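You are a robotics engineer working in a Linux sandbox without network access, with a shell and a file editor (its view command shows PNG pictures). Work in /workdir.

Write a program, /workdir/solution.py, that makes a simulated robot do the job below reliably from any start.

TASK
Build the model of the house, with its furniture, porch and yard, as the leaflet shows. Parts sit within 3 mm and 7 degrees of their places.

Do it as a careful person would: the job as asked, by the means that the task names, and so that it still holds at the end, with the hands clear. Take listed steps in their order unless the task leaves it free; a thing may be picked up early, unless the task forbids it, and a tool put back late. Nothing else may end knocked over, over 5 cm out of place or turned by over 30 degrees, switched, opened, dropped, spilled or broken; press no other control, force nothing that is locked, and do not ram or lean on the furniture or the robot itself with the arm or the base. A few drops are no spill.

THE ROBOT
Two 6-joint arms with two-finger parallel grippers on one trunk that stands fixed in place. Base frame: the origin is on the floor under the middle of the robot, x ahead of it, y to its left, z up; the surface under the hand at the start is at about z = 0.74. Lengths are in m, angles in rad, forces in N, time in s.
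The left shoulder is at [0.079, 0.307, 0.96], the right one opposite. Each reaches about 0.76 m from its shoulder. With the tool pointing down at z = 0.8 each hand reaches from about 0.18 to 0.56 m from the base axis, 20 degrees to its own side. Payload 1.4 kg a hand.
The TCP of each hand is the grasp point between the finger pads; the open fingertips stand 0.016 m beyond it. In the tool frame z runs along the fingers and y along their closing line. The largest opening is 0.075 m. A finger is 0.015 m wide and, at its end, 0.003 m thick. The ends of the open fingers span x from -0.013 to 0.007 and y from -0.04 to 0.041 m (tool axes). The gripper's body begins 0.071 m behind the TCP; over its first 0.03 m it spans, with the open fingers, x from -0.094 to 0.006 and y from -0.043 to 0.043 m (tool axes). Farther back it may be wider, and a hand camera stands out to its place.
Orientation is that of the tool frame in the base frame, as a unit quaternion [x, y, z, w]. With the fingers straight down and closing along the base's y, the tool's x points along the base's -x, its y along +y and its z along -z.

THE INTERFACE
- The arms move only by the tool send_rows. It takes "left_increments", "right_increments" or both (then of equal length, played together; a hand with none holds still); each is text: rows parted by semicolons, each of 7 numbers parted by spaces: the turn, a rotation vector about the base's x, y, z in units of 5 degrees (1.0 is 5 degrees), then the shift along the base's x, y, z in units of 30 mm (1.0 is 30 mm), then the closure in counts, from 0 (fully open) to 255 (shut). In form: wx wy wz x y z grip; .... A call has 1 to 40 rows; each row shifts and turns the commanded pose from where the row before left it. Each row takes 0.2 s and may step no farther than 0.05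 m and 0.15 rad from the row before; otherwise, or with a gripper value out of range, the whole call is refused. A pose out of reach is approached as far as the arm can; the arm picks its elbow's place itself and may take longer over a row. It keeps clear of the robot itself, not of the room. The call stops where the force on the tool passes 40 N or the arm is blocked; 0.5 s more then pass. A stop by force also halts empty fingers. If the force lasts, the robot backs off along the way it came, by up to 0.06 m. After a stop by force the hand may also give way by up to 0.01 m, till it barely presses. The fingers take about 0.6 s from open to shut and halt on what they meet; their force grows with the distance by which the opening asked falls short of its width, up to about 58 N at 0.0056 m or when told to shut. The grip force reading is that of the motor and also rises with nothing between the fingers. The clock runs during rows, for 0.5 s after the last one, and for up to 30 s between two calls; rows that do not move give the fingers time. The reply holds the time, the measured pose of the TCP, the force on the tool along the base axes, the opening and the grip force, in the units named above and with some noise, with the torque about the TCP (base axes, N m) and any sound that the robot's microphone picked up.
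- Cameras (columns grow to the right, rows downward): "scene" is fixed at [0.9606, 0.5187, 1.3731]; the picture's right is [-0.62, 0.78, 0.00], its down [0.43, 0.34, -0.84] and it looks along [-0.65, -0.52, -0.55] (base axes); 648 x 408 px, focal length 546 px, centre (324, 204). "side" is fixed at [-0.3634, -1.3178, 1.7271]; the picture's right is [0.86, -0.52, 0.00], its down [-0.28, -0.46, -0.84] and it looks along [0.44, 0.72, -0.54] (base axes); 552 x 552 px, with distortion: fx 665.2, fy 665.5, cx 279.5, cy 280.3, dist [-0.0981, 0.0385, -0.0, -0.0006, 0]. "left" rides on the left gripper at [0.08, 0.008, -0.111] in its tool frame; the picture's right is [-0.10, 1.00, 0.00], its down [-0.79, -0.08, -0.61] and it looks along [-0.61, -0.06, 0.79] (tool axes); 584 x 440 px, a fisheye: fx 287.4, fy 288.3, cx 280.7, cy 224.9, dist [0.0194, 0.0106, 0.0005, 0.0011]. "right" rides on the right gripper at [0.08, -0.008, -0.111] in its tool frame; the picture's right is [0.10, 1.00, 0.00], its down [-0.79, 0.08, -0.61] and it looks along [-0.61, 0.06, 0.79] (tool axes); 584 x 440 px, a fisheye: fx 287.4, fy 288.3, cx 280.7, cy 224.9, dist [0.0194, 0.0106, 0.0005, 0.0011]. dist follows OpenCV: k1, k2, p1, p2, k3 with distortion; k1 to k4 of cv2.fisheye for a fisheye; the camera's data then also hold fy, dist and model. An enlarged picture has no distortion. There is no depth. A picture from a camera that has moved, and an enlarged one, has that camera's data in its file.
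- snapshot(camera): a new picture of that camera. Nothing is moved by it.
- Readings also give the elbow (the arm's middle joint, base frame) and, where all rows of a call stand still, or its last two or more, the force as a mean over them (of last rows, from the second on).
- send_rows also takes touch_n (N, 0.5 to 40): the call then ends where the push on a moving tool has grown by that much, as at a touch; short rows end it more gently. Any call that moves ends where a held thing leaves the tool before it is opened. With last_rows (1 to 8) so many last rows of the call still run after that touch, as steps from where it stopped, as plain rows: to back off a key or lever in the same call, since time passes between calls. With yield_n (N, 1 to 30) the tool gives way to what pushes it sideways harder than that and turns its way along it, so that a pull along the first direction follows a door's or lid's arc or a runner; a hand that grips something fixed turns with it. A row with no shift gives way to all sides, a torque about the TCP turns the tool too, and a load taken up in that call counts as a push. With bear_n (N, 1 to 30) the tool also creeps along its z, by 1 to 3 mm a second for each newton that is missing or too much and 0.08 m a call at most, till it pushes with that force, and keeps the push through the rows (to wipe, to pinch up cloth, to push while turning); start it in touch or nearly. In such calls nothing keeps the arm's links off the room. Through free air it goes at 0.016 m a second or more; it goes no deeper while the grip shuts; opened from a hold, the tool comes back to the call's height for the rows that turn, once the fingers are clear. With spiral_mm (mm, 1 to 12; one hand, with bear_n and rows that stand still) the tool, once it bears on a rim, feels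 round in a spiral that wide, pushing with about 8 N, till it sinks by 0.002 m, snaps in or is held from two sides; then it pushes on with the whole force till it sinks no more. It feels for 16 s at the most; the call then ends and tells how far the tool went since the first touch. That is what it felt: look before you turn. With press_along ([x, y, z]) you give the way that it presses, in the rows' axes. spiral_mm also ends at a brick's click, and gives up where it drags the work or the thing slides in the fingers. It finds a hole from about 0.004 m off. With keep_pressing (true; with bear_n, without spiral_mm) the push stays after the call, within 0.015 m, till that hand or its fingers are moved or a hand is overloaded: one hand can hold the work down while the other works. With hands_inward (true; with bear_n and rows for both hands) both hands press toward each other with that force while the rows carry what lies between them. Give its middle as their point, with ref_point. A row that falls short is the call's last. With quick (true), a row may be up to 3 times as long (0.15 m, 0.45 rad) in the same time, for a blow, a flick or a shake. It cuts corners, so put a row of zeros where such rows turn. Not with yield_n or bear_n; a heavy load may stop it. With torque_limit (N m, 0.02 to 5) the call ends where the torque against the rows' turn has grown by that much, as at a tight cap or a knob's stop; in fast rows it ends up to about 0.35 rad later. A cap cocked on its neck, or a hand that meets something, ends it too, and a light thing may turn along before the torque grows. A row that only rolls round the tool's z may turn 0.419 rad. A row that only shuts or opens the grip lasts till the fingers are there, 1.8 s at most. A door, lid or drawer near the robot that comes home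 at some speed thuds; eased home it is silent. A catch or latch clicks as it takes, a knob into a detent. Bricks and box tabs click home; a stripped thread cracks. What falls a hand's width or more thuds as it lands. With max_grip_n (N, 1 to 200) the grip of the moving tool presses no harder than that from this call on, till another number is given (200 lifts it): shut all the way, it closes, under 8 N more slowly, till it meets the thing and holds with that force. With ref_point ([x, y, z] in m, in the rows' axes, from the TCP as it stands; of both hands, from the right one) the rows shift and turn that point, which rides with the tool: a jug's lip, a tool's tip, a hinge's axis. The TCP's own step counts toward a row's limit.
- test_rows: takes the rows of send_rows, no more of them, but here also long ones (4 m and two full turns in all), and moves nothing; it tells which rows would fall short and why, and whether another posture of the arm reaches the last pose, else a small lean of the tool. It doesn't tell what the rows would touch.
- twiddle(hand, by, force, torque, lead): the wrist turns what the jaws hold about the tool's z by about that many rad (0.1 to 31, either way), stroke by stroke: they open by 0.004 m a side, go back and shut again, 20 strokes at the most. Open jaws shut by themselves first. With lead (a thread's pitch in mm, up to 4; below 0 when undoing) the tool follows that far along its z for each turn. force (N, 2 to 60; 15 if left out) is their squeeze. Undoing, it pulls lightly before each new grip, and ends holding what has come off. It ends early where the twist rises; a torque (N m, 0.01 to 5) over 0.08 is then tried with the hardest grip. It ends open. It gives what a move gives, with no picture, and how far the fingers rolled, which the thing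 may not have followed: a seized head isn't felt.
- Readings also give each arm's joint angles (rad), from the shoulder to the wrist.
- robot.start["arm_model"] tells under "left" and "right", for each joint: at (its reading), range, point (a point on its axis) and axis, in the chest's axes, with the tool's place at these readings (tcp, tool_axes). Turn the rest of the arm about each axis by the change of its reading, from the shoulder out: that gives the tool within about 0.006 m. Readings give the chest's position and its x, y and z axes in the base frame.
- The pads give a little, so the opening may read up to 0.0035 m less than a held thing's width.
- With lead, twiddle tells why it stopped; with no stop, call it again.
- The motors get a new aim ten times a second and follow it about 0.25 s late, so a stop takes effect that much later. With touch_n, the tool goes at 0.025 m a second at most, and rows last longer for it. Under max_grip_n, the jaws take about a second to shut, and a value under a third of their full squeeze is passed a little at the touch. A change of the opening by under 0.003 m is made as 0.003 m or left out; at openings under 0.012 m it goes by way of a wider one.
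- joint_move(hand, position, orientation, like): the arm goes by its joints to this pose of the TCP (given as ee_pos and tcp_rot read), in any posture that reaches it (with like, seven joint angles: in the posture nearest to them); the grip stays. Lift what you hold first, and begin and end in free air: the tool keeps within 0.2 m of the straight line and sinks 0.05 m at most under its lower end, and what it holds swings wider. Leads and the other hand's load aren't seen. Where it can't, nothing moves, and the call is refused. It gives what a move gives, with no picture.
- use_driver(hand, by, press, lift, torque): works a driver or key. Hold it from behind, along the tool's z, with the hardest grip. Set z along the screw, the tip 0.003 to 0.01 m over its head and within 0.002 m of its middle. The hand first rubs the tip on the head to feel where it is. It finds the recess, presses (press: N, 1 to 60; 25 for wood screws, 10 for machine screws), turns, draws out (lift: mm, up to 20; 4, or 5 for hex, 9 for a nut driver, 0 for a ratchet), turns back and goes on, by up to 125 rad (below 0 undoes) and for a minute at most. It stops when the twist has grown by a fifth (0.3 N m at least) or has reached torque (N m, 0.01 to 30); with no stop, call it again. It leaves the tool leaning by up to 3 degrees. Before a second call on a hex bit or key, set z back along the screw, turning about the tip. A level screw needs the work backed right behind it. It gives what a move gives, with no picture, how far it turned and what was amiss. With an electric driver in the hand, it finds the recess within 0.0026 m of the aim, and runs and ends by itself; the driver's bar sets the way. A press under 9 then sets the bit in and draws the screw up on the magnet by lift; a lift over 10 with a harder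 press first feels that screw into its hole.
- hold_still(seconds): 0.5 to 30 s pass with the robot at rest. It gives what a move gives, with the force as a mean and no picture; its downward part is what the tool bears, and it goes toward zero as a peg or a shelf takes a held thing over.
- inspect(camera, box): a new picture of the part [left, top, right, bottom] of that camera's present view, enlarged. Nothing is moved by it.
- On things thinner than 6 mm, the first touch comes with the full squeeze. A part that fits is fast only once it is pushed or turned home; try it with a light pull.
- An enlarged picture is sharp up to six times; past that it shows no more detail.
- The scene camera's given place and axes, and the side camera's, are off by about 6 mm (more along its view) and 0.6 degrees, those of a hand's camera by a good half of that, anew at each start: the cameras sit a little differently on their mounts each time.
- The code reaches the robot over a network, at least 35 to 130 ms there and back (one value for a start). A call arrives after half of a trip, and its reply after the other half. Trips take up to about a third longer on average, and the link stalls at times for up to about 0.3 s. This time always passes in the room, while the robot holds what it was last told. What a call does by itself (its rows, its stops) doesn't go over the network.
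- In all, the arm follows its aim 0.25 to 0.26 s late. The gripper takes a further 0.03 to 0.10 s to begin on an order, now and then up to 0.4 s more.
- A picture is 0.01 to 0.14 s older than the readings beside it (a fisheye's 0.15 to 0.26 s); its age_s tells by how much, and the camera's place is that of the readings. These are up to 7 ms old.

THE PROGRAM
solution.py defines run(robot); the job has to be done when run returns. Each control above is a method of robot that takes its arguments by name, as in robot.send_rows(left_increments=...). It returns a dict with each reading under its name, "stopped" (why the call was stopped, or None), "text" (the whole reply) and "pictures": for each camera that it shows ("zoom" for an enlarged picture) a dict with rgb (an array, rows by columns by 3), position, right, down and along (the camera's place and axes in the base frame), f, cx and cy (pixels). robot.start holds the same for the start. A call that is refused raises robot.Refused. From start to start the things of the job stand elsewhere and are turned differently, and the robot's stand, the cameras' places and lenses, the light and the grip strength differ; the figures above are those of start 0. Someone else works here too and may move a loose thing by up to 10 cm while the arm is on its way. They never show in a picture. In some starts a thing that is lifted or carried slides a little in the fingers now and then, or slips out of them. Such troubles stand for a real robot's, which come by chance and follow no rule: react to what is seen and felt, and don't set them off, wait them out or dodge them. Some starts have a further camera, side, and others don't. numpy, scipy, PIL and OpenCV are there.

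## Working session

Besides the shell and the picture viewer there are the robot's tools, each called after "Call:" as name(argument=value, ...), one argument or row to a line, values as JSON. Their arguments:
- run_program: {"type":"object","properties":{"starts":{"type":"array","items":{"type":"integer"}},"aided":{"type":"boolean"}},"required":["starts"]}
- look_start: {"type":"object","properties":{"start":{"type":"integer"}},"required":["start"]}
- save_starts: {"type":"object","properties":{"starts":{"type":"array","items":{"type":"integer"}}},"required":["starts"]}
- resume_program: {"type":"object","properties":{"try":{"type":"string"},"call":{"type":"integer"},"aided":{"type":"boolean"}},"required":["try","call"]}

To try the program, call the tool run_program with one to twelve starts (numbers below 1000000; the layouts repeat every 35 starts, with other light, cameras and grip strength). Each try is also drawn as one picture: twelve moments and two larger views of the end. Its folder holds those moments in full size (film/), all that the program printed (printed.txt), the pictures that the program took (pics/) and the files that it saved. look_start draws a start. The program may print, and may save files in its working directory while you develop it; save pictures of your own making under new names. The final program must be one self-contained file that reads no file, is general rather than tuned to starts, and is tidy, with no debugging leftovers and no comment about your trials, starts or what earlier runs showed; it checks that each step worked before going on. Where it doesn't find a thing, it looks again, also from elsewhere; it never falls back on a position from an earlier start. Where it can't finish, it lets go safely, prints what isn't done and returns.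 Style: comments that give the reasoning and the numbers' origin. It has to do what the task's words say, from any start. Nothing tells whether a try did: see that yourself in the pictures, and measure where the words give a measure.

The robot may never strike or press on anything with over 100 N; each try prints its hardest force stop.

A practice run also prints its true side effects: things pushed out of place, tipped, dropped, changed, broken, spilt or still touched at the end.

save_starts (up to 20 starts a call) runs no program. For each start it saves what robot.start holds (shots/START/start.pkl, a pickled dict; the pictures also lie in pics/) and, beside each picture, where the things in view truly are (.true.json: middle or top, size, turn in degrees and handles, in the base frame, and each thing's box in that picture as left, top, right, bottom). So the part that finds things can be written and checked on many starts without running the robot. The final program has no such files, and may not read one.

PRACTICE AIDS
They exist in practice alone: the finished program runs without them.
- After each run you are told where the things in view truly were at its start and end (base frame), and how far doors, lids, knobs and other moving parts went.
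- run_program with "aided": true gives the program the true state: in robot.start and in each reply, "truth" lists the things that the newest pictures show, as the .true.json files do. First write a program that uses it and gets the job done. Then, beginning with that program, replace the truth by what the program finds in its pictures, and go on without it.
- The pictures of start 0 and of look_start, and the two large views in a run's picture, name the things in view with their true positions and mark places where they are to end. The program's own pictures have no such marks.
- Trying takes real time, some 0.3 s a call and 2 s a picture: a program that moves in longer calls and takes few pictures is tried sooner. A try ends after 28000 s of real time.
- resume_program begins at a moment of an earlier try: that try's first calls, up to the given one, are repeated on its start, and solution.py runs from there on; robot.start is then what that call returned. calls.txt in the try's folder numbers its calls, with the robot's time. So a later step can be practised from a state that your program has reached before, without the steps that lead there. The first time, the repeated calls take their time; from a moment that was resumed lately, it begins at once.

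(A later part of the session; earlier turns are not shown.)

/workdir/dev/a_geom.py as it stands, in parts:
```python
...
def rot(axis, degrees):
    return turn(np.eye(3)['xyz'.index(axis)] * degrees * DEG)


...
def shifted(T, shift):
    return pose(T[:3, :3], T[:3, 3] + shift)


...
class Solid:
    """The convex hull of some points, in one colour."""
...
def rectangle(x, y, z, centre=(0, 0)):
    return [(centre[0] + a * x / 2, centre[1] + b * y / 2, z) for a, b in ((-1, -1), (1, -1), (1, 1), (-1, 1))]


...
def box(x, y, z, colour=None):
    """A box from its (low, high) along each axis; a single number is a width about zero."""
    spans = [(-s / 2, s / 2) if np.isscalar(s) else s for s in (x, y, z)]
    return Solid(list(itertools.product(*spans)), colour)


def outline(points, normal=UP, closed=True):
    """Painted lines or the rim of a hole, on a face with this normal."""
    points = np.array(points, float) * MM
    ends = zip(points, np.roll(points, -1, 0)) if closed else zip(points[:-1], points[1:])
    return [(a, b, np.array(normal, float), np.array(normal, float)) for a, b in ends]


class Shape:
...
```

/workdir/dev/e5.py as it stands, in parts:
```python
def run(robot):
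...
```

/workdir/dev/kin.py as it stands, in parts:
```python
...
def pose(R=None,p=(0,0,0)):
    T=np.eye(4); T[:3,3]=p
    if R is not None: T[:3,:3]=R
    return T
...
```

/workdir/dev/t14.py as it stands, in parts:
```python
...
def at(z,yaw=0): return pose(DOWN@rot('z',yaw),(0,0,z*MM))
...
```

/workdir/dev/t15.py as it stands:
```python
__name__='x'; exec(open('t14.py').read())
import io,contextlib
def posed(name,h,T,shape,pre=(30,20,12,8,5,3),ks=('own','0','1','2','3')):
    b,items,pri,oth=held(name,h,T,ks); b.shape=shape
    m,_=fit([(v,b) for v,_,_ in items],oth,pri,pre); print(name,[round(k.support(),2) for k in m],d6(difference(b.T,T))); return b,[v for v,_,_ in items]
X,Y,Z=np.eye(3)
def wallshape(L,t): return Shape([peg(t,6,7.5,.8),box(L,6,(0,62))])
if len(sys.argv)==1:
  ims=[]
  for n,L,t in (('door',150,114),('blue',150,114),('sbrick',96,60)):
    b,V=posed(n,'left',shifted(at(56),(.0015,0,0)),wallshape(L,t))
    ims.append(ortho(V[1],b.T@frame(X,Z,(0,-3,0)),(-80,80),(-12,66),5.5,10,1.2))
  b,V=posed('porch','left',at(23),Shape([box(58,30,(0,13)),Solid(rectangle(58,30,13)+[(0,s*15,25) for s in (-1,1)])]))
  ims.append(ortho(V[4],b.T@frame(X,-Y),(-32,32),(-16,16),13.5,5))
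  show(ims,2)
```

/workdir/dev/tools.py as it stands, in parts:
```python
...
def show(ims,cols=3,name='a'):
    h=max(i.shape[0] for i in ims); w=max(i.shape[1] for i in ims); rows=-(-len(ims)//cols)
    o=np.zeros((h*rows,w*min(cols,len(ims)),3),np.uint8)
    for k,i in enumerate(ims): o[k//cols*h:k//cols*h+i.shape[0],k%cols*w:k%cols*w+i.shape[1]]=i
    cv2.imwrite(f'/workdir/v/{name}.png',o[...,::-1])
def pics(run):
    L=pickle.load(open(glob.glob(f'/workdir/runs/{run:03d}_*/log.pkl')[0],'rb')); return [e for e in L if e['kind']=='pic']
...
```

View /workdir/v/a.png

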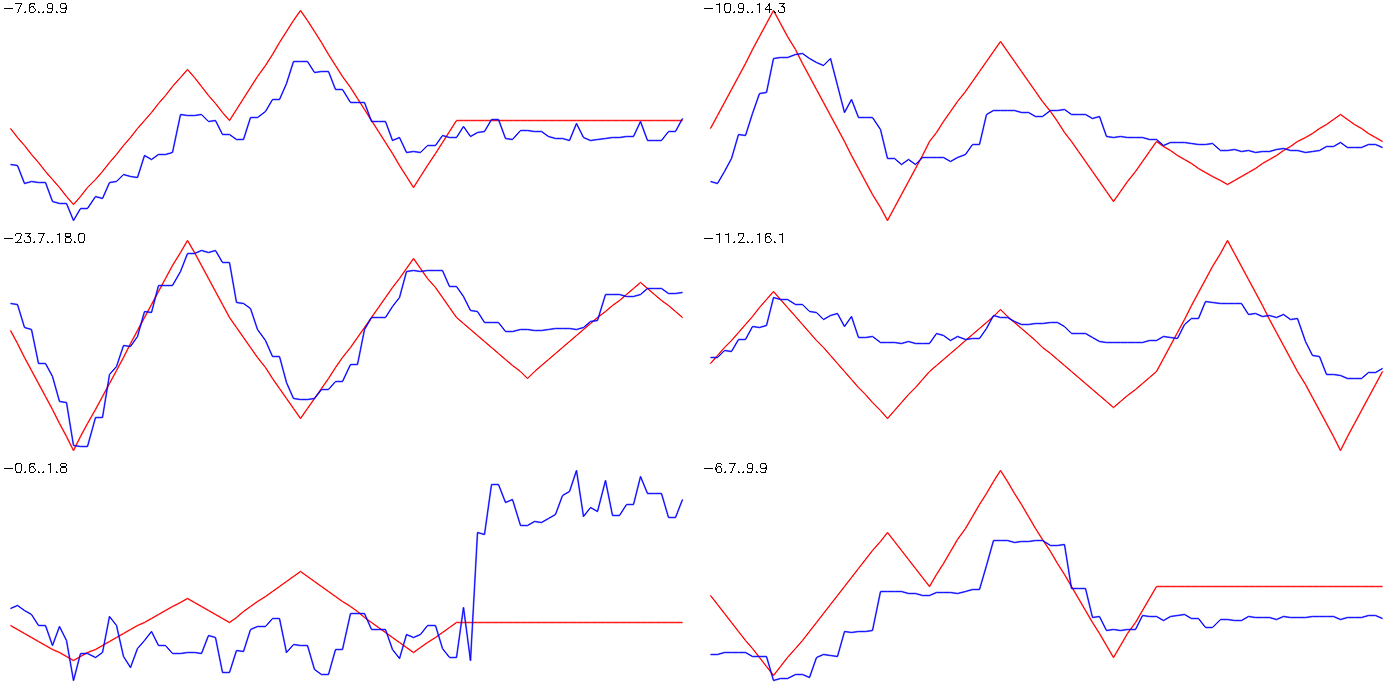

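```bash
cd /workdir/dev
cat > t20.py <<'E'
import sys; sys.argv.append('x'); exec(open('t15.py').read())
E=pics(10); ims=[]
def table(p,k): return Shape([box(p['px'],p['py'],(-p['pd'],0)),box(p['rw'],p['rl'],(0,p['rh'])),box(p['W'],p['L'],(p['z1'],p['H']))]+[box(p['lw'],sorted((s*p['l0'],s*p['l1'])),(p['rh'],p['z1'])) for s in (-1,1)])
ims+=run('table','left',shifted(at(26,90),(.004,0,0)),table,dict(px=22,py=44,pd=7.5,rw=24,rl=46,rh=2,W=26,L=50,z1=14,H=22,lw=18,l0=14,l1=18))
def floor(p,k):
    lines=outline(rectangle(136,96,p['H']))
    for s in (-1,1): lines+=outline(rectangle(116.6,8.5,p['H'],(0,52*s)))+outline(rectangle(8.5,63,p['H'],(72*s,0)))
    lines+=outline(rectangle(26.5,44.5,p['H'],(42,0)))
    return Shape([box(p['L'],p['W'],(0,p['H'])),box(p['bx'],p['by'],(p['H'],p['bh'])),Solid(rectangle(p['px'],p['py'],0)+rectangle(p['qx'],p['qy'],-p['pd']))],lines)
ims+=run('floor','right',at(51,180),floor,dict(L=158,W=118,H=12,bx=22,by=32,bh=62,px=137,py=97,qx=133,qy=93,pd=6))
E=pics(9)
def sofa(p,k): return Shape([box(p['px'],p['py'],(-p['pd'],0)),box(p['L'],p['W'],(0,p['h1'])),box(p['Lb'],(p['W']/2-p['tb'],p['W']/2),(p['h1'],p['H']))]+[box(sorted((s*p['L']/2,s*(p['L']/2-p['ta']))),(-p['W']/2,p['W']/2-p['tb']),(p['h1'],p['h2'])) for s in(-1,1)])
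ims+=run('sofa','left',shifted(pose(rot('x',-2.7)@rot('y',1.1))@at(17),(.0062,.0007,0)),sofa,dict(px=44,py=18,pd=7.5,L=50,W=24,h1=11,Lb=50,tb=6,H=22,ta=5,h2=16),pre=(12,8))
show(ims,5)
E
python3 t20.py
```

```text
table
px=22.13(0.0) py=43.65(0.1) pd=7.28(0.0) rw=24.02(0.0) rl=45.78(0.1) rh=2.07(0.0) W=25.51(0.0) L=49.29(0.1) z1=12.97(0.0) H=21.71(0.0) lw=17.88(0.0) l0=13.87(0.0) l1=17.71(0.0)
support [0.83, 0.82, 0.82, 0.68, 0.8]
[-0.21 -6.36 -0.19 -1.91  0.11 -1.3 ]
floor
L=157.57(0.1) W=117.61(0.1) H=10.87(0.0) bx=21.79(0.1) by=31.56(0.1) bh=60.63(0.1) px=135.81(0.2) py=93.93(0.1) qx=130.64(0.1) qy=90.20(0.1) pd=7.31(0.0)
support [0.84, 0.84, 0.82, 0.8, 0.77]
[ 0.36  0.54  0.03  1.22 -0.29 -0.4 ]
sofa
px=43.54(0.1) py=17.79(0.0) pd=7.61(0.0) L=49.56(0.1) W=23.91(0.0) h1=10.58(0.0) Lb=49.43(0.1) tb=7.03(0.0) H=21.47(0.0) ta=4.12(0.0) h2=15.69(0.0)
support [0.73, 0.72, 0.41, 0.61, 0.42]
[ 0.91  0.24 -0.03 -2.07 -1.18  3.05]
```

View /workdir/v/a.png

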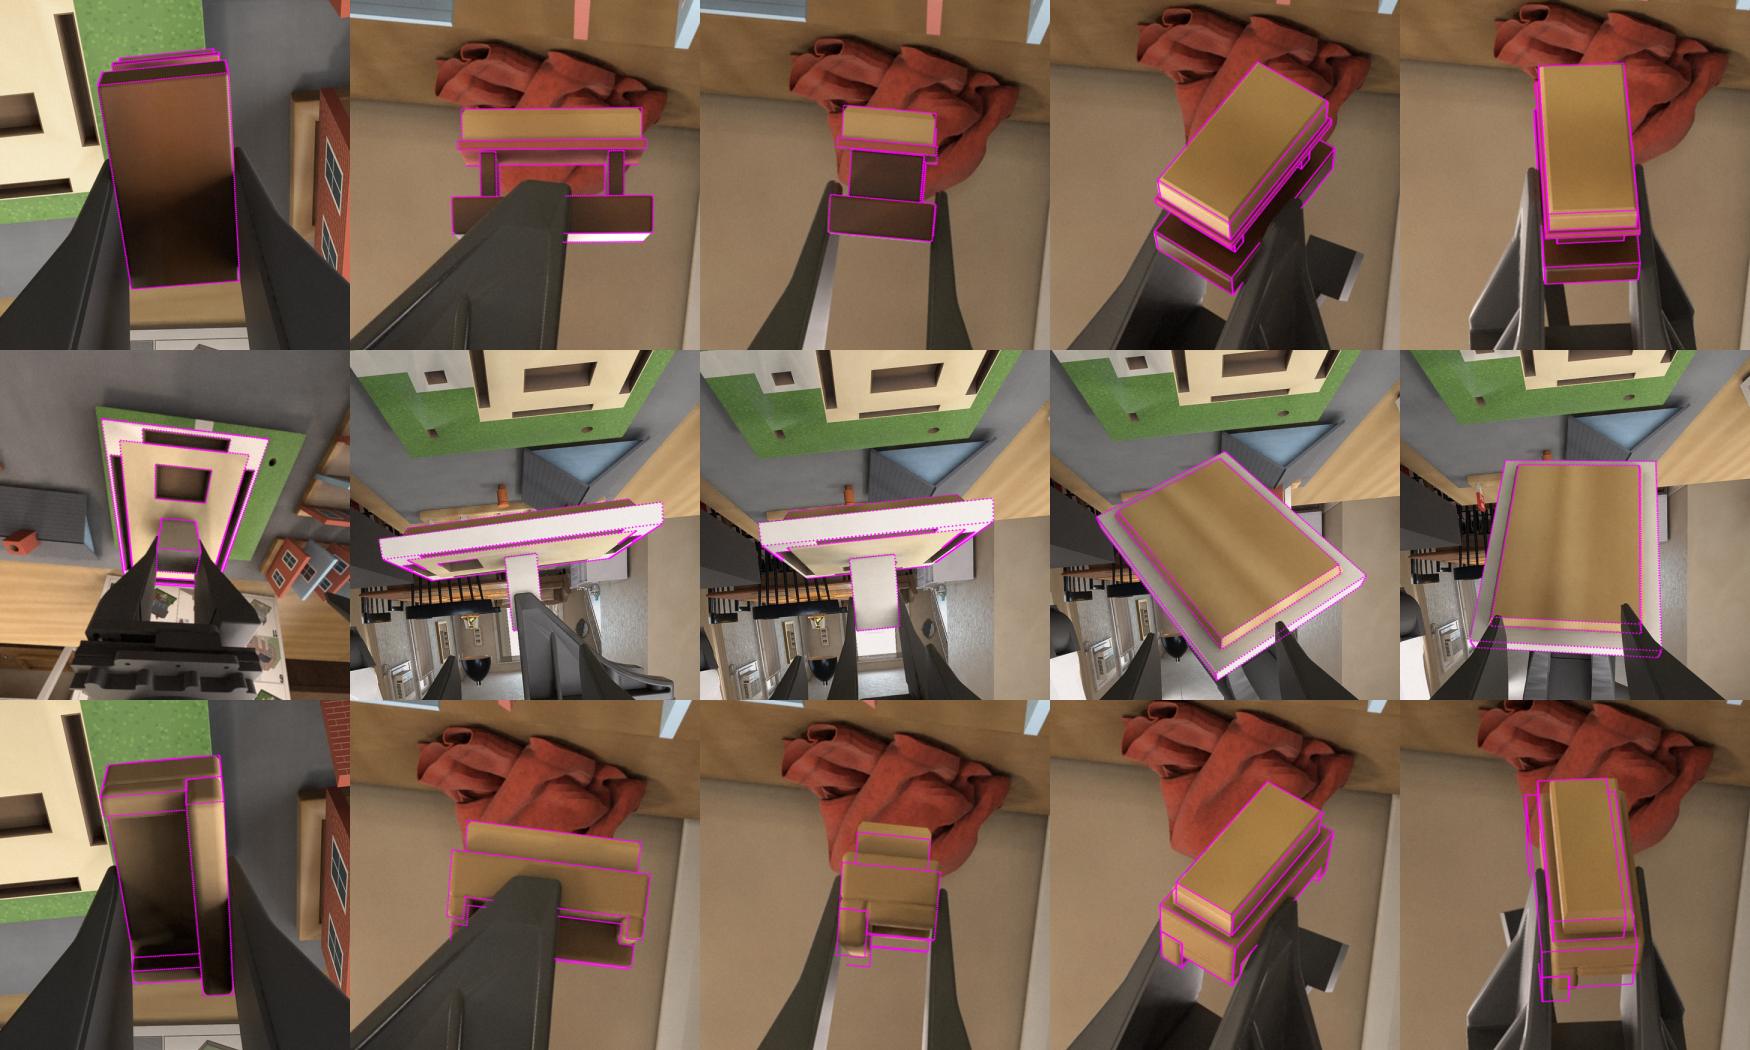

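```bash
cd /workdir; ls; ls -la dev; wc -l dev/*.py
```

```text
dev
pics
runs
shots
solution.py
start0
v
total 78304
drwxr-xr-x 2 agent agent     4096 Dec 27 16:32 .
drwxr-xr-x 8 agent agent     4096 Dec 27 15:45 ..
-rw-r--r-- 1 agent agent     8519 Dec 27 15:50 a_geom.py
-rw-r--r-- 1 agent agent     1566 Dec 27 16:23 b_parts.py
-rw-r--r-- 1 agent agent    10235 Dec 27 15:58 c_fit.py
-rw-r--r-- 1 agent agent     6205 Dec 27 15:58 d_arm.py
-rw-r--r-- 1 agent agent    39443 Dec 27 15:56 data67.pkl
-rw-r--r-- 1 agent agent     1122 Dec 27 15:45 e1.py
-rw-r--r-- 1 agent agent     2026 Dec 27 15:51 e2.py
-rw-r--r-- 1 agent agent      883 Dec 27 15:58 e3.py
-rw-r--r-- 1 agent agent     2388 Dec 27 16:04 e4.py
-rw-r--r-- 1 agent agent     3194 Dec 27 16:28 e5.py
-rw-r--r-- 1 agent agent 79952499 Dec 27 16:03 e7.pkl
-rw-r--r-- 1 agent agent       98 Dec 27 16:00 h.py
-rw-r--r-- 1 agent agent     4189 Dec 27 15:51 kin.py
-rw-r--r-- 1 agent agent      457 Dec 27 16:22 mount1.pkl
-rw-r--r-- 1 agent agent      717 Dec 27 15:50 t1.py
-rw-r--r-- 1 agent agent     1448 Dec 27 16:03 t10.py
-rw-r--r-- 1 agent agent      861 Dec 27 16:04 t11.py
-rw-r--r-- 1 agent agent      366 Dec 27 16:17 t12.py
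-rw-r--r-- 1 agent agent      420 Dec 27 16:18 t13.py
-rw-r--r-- 1 agent agent     2810 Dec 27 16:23 t14.py
-rw-r--r-- 1 agent agent      876 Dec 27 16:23 t15.py
-rw-r--r-- 1 agent agent     1347 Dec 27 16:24 t16.py
-rw-r--r-- 1 agent agent     2064 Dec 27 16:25 t17.py
-rw-r--r-- 1 agent agent     1255 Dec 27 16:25 t18.py
-rw-r--r-- 1 agent agent      392 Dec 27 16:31 t19.py
-rw-r--r-- 1 agent agent      293 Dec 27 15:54 t2.py
-rw-r--r-- 1 agent agent     1410 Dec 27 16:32 t20.py
-rw-r--r-- 1 agent agent     1996 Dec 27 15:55 t3.py
-rw-r--r-- 1 agent agent      952 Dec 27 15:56 t4.py
-rw-r--r-- 1 agent agent     1946 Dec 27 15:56 t5.py
-rw-r--r-- 1 agent agent      647 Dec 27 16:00 t6.py
-rw-r--r-- 1 agent agent     1928 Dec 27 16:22 t7.py
-rw-r--r-- 1 agent agent      220 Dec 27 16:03 t8.py
-rw-r--r-- 1 agent agent     1304 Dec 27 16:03 t9.py
-rw-r--r-- 1 agent agent      276 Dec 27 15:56 th_left.pkl
-rw-r--r-- 1 agent agent      276 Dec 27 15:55 th_right.pkl
-rw-r--r-- 1 agent agent     6149 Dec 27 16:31 tools.py
-rw-r--r-- 1 agent agent     4504 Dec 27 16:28 x_exp.py
  214 dev/a_geom.py
   32 dev/b_parts.py
  201 dev/c_fit.py
  117 dev/d_arm.py
   20 dev/e1.py
   33 dev/e2.py
   16 dev/e3.py
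   36 dev/e4.py
   51 dev/e5.py
    1 dev/h.py
   77 dev/kin.py
   13 dev/t1.py
   25 dev/t10.py
   13 dev/t11.py
    8 dev/t12.py
    7 dev/t13.py
   33 dev/t14.py
   15 dev/t15.py
   19 dev/t16.py
   19 dev/t17.py
   17 dev/t18.py
    6 dev/t19.py
    8 dev/t2.py
   14 dev/t20.py
   29 dev/t3.py
   20 dev/t4.py
   24 dev/t5.py
    9 dev/t6.py
   30 dev/t7.py
    5 dev/t8.py
   21 dev/t9.py
   87 dev/tools.py
   66 dev/x_exp.py
 1286 total
```

```bash
cd /workdir/dev; cat a_geom.py b_parts.py
```

```text
import itertools

import cv2
import numpy as np
from scipy.spatial import ConvexHull
from scipy.spatial.transform import Rotation

MM = 1e-3
DEG = np.pi / 180
UP = np.array([0.0, 0.0, 1.0])


# ----------------------------------------------------------------------------------------------
# Poses are 4 x 4 matrices. A small change of pose is six numbers: a turn, then a shift.
# ----------------------------------------------------------------------------------------------

def turn(vector):
    return cv2.Rodrigues(np.array(vector, float))[0]


def rot(axis, degrees):
    return turn(np.eye(3)['xyz'.index(axis)] * degrees * DEG)


def rotvec(R):
    return Rotation.from_matrix(R[:3, :3]).as_rotvec()


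def pose(R=None, p=(0, 0, 0)):
    T = np.eye(4)
    T[:3, 3] = p
    if R is not None:
        T[:3, :3] = R
    return T


def inv(T):
    return pose(T[:3, :3].T, -T[:3, :3].T @ T[:3, 3])


def apply(T, points):
    return np.asarray(points) @ T[:3, :3].T + T[:3, 3]


def shifted(T, shift):
    return pose(T[:3, :3], T[:3, 3] + shift)


def raised(T, height):
    return shifted(T, UP * height)


def nudged(T, change):
    """T turned about its own origin and shifted, both in the outer axes."""
    return pose(turn(change[:3]) @ T[:3, :3], T[:3, 3] + change[3:])


def difference(T, origin):
    """The change that nudges origin to T."""
    return np.r_[rotvec(T[:3, :3] @ origin[:3, :3].T), T[:3, 3] - origin[:3, 3]]


def unit(v):
    return v / np.maximum(np.linalg.norm(v, axis=-1, keepdims=True), 1e-12)


def skew(v):
    return np.array([[0, -v[2], v[1]], [v[2], 0, -v[0]], [-v[1], v[0], 0]])


def heading(T):
    return np.degrees(np.arctan2(T[1, 0], T[0, 0]))


def lean(T):
    return np.degrees(np.arccos(np.clip(T[2, 2], -1, 1)))


# ----------------------------------------------------------------------------------------------
# Shapes: unions of convex solids plus painted lines. They are written in mm and kept in metres.
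# ----------------------------------------------------------------------------------------------

class Solid:
    """The convex hull of some points, in one colour."""

    def __init__(self, points, colour=None):
        points = np.array(points, float) * MM
        hull = ConvexHull(points)
        planes, face_of = [], []
        for equation in hull.equations:
            same = [i for i, p in enumerate(planes) if np.abs(p - equation).max() < 1e-6]
            if not same:
                planes.append(equation)
            face_of.append(same[0] if same else len(planes) - 1)
        self.colour = colour
        self.planes = np.array(planes)
        self.corners = points[hull.vertices]
        self.triangles = points[hull.simplices]
        self.edges = []
        for i, neighbours in enumerate(hull.neighbors):
            for j in neighbours:
                if j > i and face_of[i] != face_of[j]:
                    a, b = np.intersect1d(hull.simplices[i], hull.simplices[j])
                    self.edges.append((points[a], points[b], planes[face_of[i]][:3], planes[face_of[j]][:3]))


def rectangle(x, y, z, centre=(0, 0)):
    return [(centre[0] + a * x / 2, centre[1] + b * y / 2, z) for a, b in ((-1, -1), (1, -1), (1, 1), (-1, 1))]


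def circle(diameter, z, centre=(0, 0), n=16):
    angles = np.arange(n) * 2 * np.pi / n
    return [(centre[0] + diameter / 2 * np.cos(a), centre[1] + diameter / 2 * np.sin(a), z) for a in angles]


def box(x, y, z, colour=None):
    """A box from its (low, high) along each axis; a single number is a width about zero."""
    spans = [(-s / 2, s / 2) if np.isscalar(s) else s for s in (x, y, z)]
    return Solid(list(itertools.product(*spans)), colour)


def outline(points, normal=UP, closed=True):
    """Painted lines or the rim of a hole, on a face with this normal."""
    points = np.array(points, float) * MM
    ends = zip(points, np.roll(points, -1, 0)) if closed else zip(points[:-1], points[1:])
    return [(a, b, np.array(normal, float), np.array(normal, float)) for a, b in ends]


class Shape:
    def __init__(self, solids, lines=()):
        self.solids = solids
        self.corners = np.vstack([s.corners for s in solids])
        self.low, self.high = self.corners.min(0), self.corners.max(0)
        self.middle = (self.low + self.high) / 2
        self.radius = np.linalg.norm(self.corners - self.middle, axis=1).max()
        self.planes = np.vstack([s.planes for s in solids])
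        self.first = np.cumsum([0] + [len(s.planes) for s in solids[:-1]])
        edges = [e for s in solids for e in s.edges]
        self.edges = np.array(edges + list(lines))
        self.painted = np.arange(len(self.edges)) >= len(edges)
        self._samples, self._skins = {}, {}

    def distance(self, points):
        """Signed distance of points; beyond corners it is on the small, safe side."""
        heights = points @ self.planes[:, :3].T + self.planes[:, 3]
        return np.maximum.reduceat(heights, self.first, axis=1).min(1)

    def cast(self, origin, rays):
        """Where origin + t * ray first meets the shape: t (inf for a miss) and the solid's number."""
        slope = rays @ self.planes[:, :3].T
        slope[np.abs(slope) < 1e-12] = 1e-12
        t = -(self.planes[:, :3] @ origin + self.planes[:, 3]) / slope
        enter = np.maximum.reduceat(np.where(slope < 0, t, -np.inf), self.first, axis=1)
        leave = np.minimum.reduceat(np.where(slope > 0, t, np.inf), self.first, axis=1)
        enter[(enter > leave) | (enter < 0)] = np.inf
        return enter.min(1), enter.argmin(1)

    def edge_samples(self, spacing):
        """Points along the edges: place, direction, the two faces' normals and 'is painted'."""
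        spacing = 2.0 ** np.round(np.log2(spacing))
        if spacing not in self._samples:
            a, b = self.edges[:, 0], self.edges[:, 1]
            length = np.linalg.norm(b - a, axis=1)
            count = np.round(length / spacing).astype(int).clip(length > 0.3 * spacing, None)
            which = np.repeat(np.arange(len(a)), count)
            along = np.concatenate([(np.arange(n) + 0.5) / n for n in count if n])
            points = a[which] + along[:, None] * (b - a)[which]
            n1, n2, painted = self.edges[which, 2], self.edges[which, 3], self.painted[which]
            # Where two solids join flush there is no edge to be seen: the face runs on beyond it.
            keep = np.ones(len(points), bool)
            for n, m in ((n1, n2), (n2, n1)):
                onward = unit(m - n * (m * n).sum(1, keepdims=True))
                beyond = points + 0.2 * MM * onward
                keep &= (self.distance(beyond - 0.05 * MM * n) > 0) | (self.distance(beyond + 0.05 * MM * n) < 0)
            keep |= painted
            self._samples[spacing] = tuple(v[keep] for v in (points, unit(b - a)[which], n1, n2, painted))
        return self._samples[spacing]

    def skin(self, spacing):
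        """Points all over the surface, for collision checks."""
        if spacing not in self._skins:
            points = []
            for a, b, c in np.vstack([s.triangles for s in self.solids]):
                n = int(np.ceil(max(np.linalg.norm(e) for e in (b - a, c - a, c - b)) / spacing))
                i, j = np.nonzero(np.add.outer(np.arange(n + 1), np.arange(n + 1)) <= n)
                points.append(a + np.outer(i / n, b - a) + np.outer(j / n, c - a))
            points = np.vstack([self.corners] + points)
            points = points[self.distance(points) > -0.1 * MM]
            cells = np.round(points / spacing).astype(int)
            self._skins[spacing] = np.vstack([self.corners, points[np.unique(cells, axis=0, return_index=True)[1]]])
        return self._skins[spacing]


class Body:
    """Something with a pose: a part, a fixture, a hand or a camera."""

    def __init__(self, shape, T, name=''):
        self.shape, self.T, self.name = shape, T, name

    @property
    def middle(self):
        return apply(self.T, self.shape.middle)

    def distance(self, points):
        return self.shape.distance(apply(inv(self.T), points))

    def cast(self, origin, rays):
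        """As Shape.cast, in the outer frame; rays that pass wide are sorted out first."""
        t, solid = np.full(len(rays), np.inf), np.zeros(len(rays), int)
        near = np.linalg.norm(np.cross(unit(rays), self.middle - origin), axis=1) < self.shape.radius
        if near.any():
            t[near], solid[near] = self.shape.cast(apply(inv(self.T), origin), rays[near] @ self.T[:3, :3])
        return t, solid

HOUSE_Y = 28
def base_shape():
    lines = outline(rectangle(154.4, 114.4, 0, (0, 28)))
    for c in ((0, -24), (0, 80)):
        lines += outline(rectangle(116.6, 8.5, 0, c))
    for c in ((-72, 28), (72, 28)):
        lines += outline(rectangle(8.5, 63, 0, c))
    lines += outline(rectangle(46.6, 20.6, 0, (-28, 40))) + outline(rectangle(24.6, 46.6, 0, (32, 28)))
    for c in ((-19, -52), (19, -52)):
        lines += outline(rectangle(12.5, 12.5, 0, c))
    for c in ((-101, -66), (108, 62)):
        lines += outline(circle(10, 0, c, 8))
    lines += outline(rectangle(14.3, 7.3, 0, (88, -70)))
    for s in (-1, 1):
        lines += outline([(32.1 * s, -29, 0), (32.1 * s, -68.2, 0), (11 * s, -68.2, 0), (11 * s, -100, 0)], closed=False)
    return Shape([box(260, 200, (-22, 0), 'green')], lines)


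# A finger's sections, measured with the other hand's camera: height above the TCP, front and back
# along the tool's x, and the outer face's distance from half the opening.
FINGER = ((-15.2, 6.4, -4, 3), (-4, 7, -15, 5), (7, 7, -25, 6.8), (16, 7, -33, 9.3), (25, 7, -41, 13.3),
          (42, 7, -57, 20.4), (52, 7, -86.3, 24.5), (60, 7, -92, 24.5))


def finger_solids(opening):
    """The inner faces lean by 3 degrees, so the fingers pinch with their ends."""
    solids = []
    for side in (-1, 1):
        rings = [[(x, side * (opening / 2 + t), -h) for x in (front, back) for t in (0.049 * (h + 16), outer)]
                 for h, front, back, outer in FINGER]
        solids += [Solid(a + b) for a, b in itertools.pairwise(rings)]
    return solids
```

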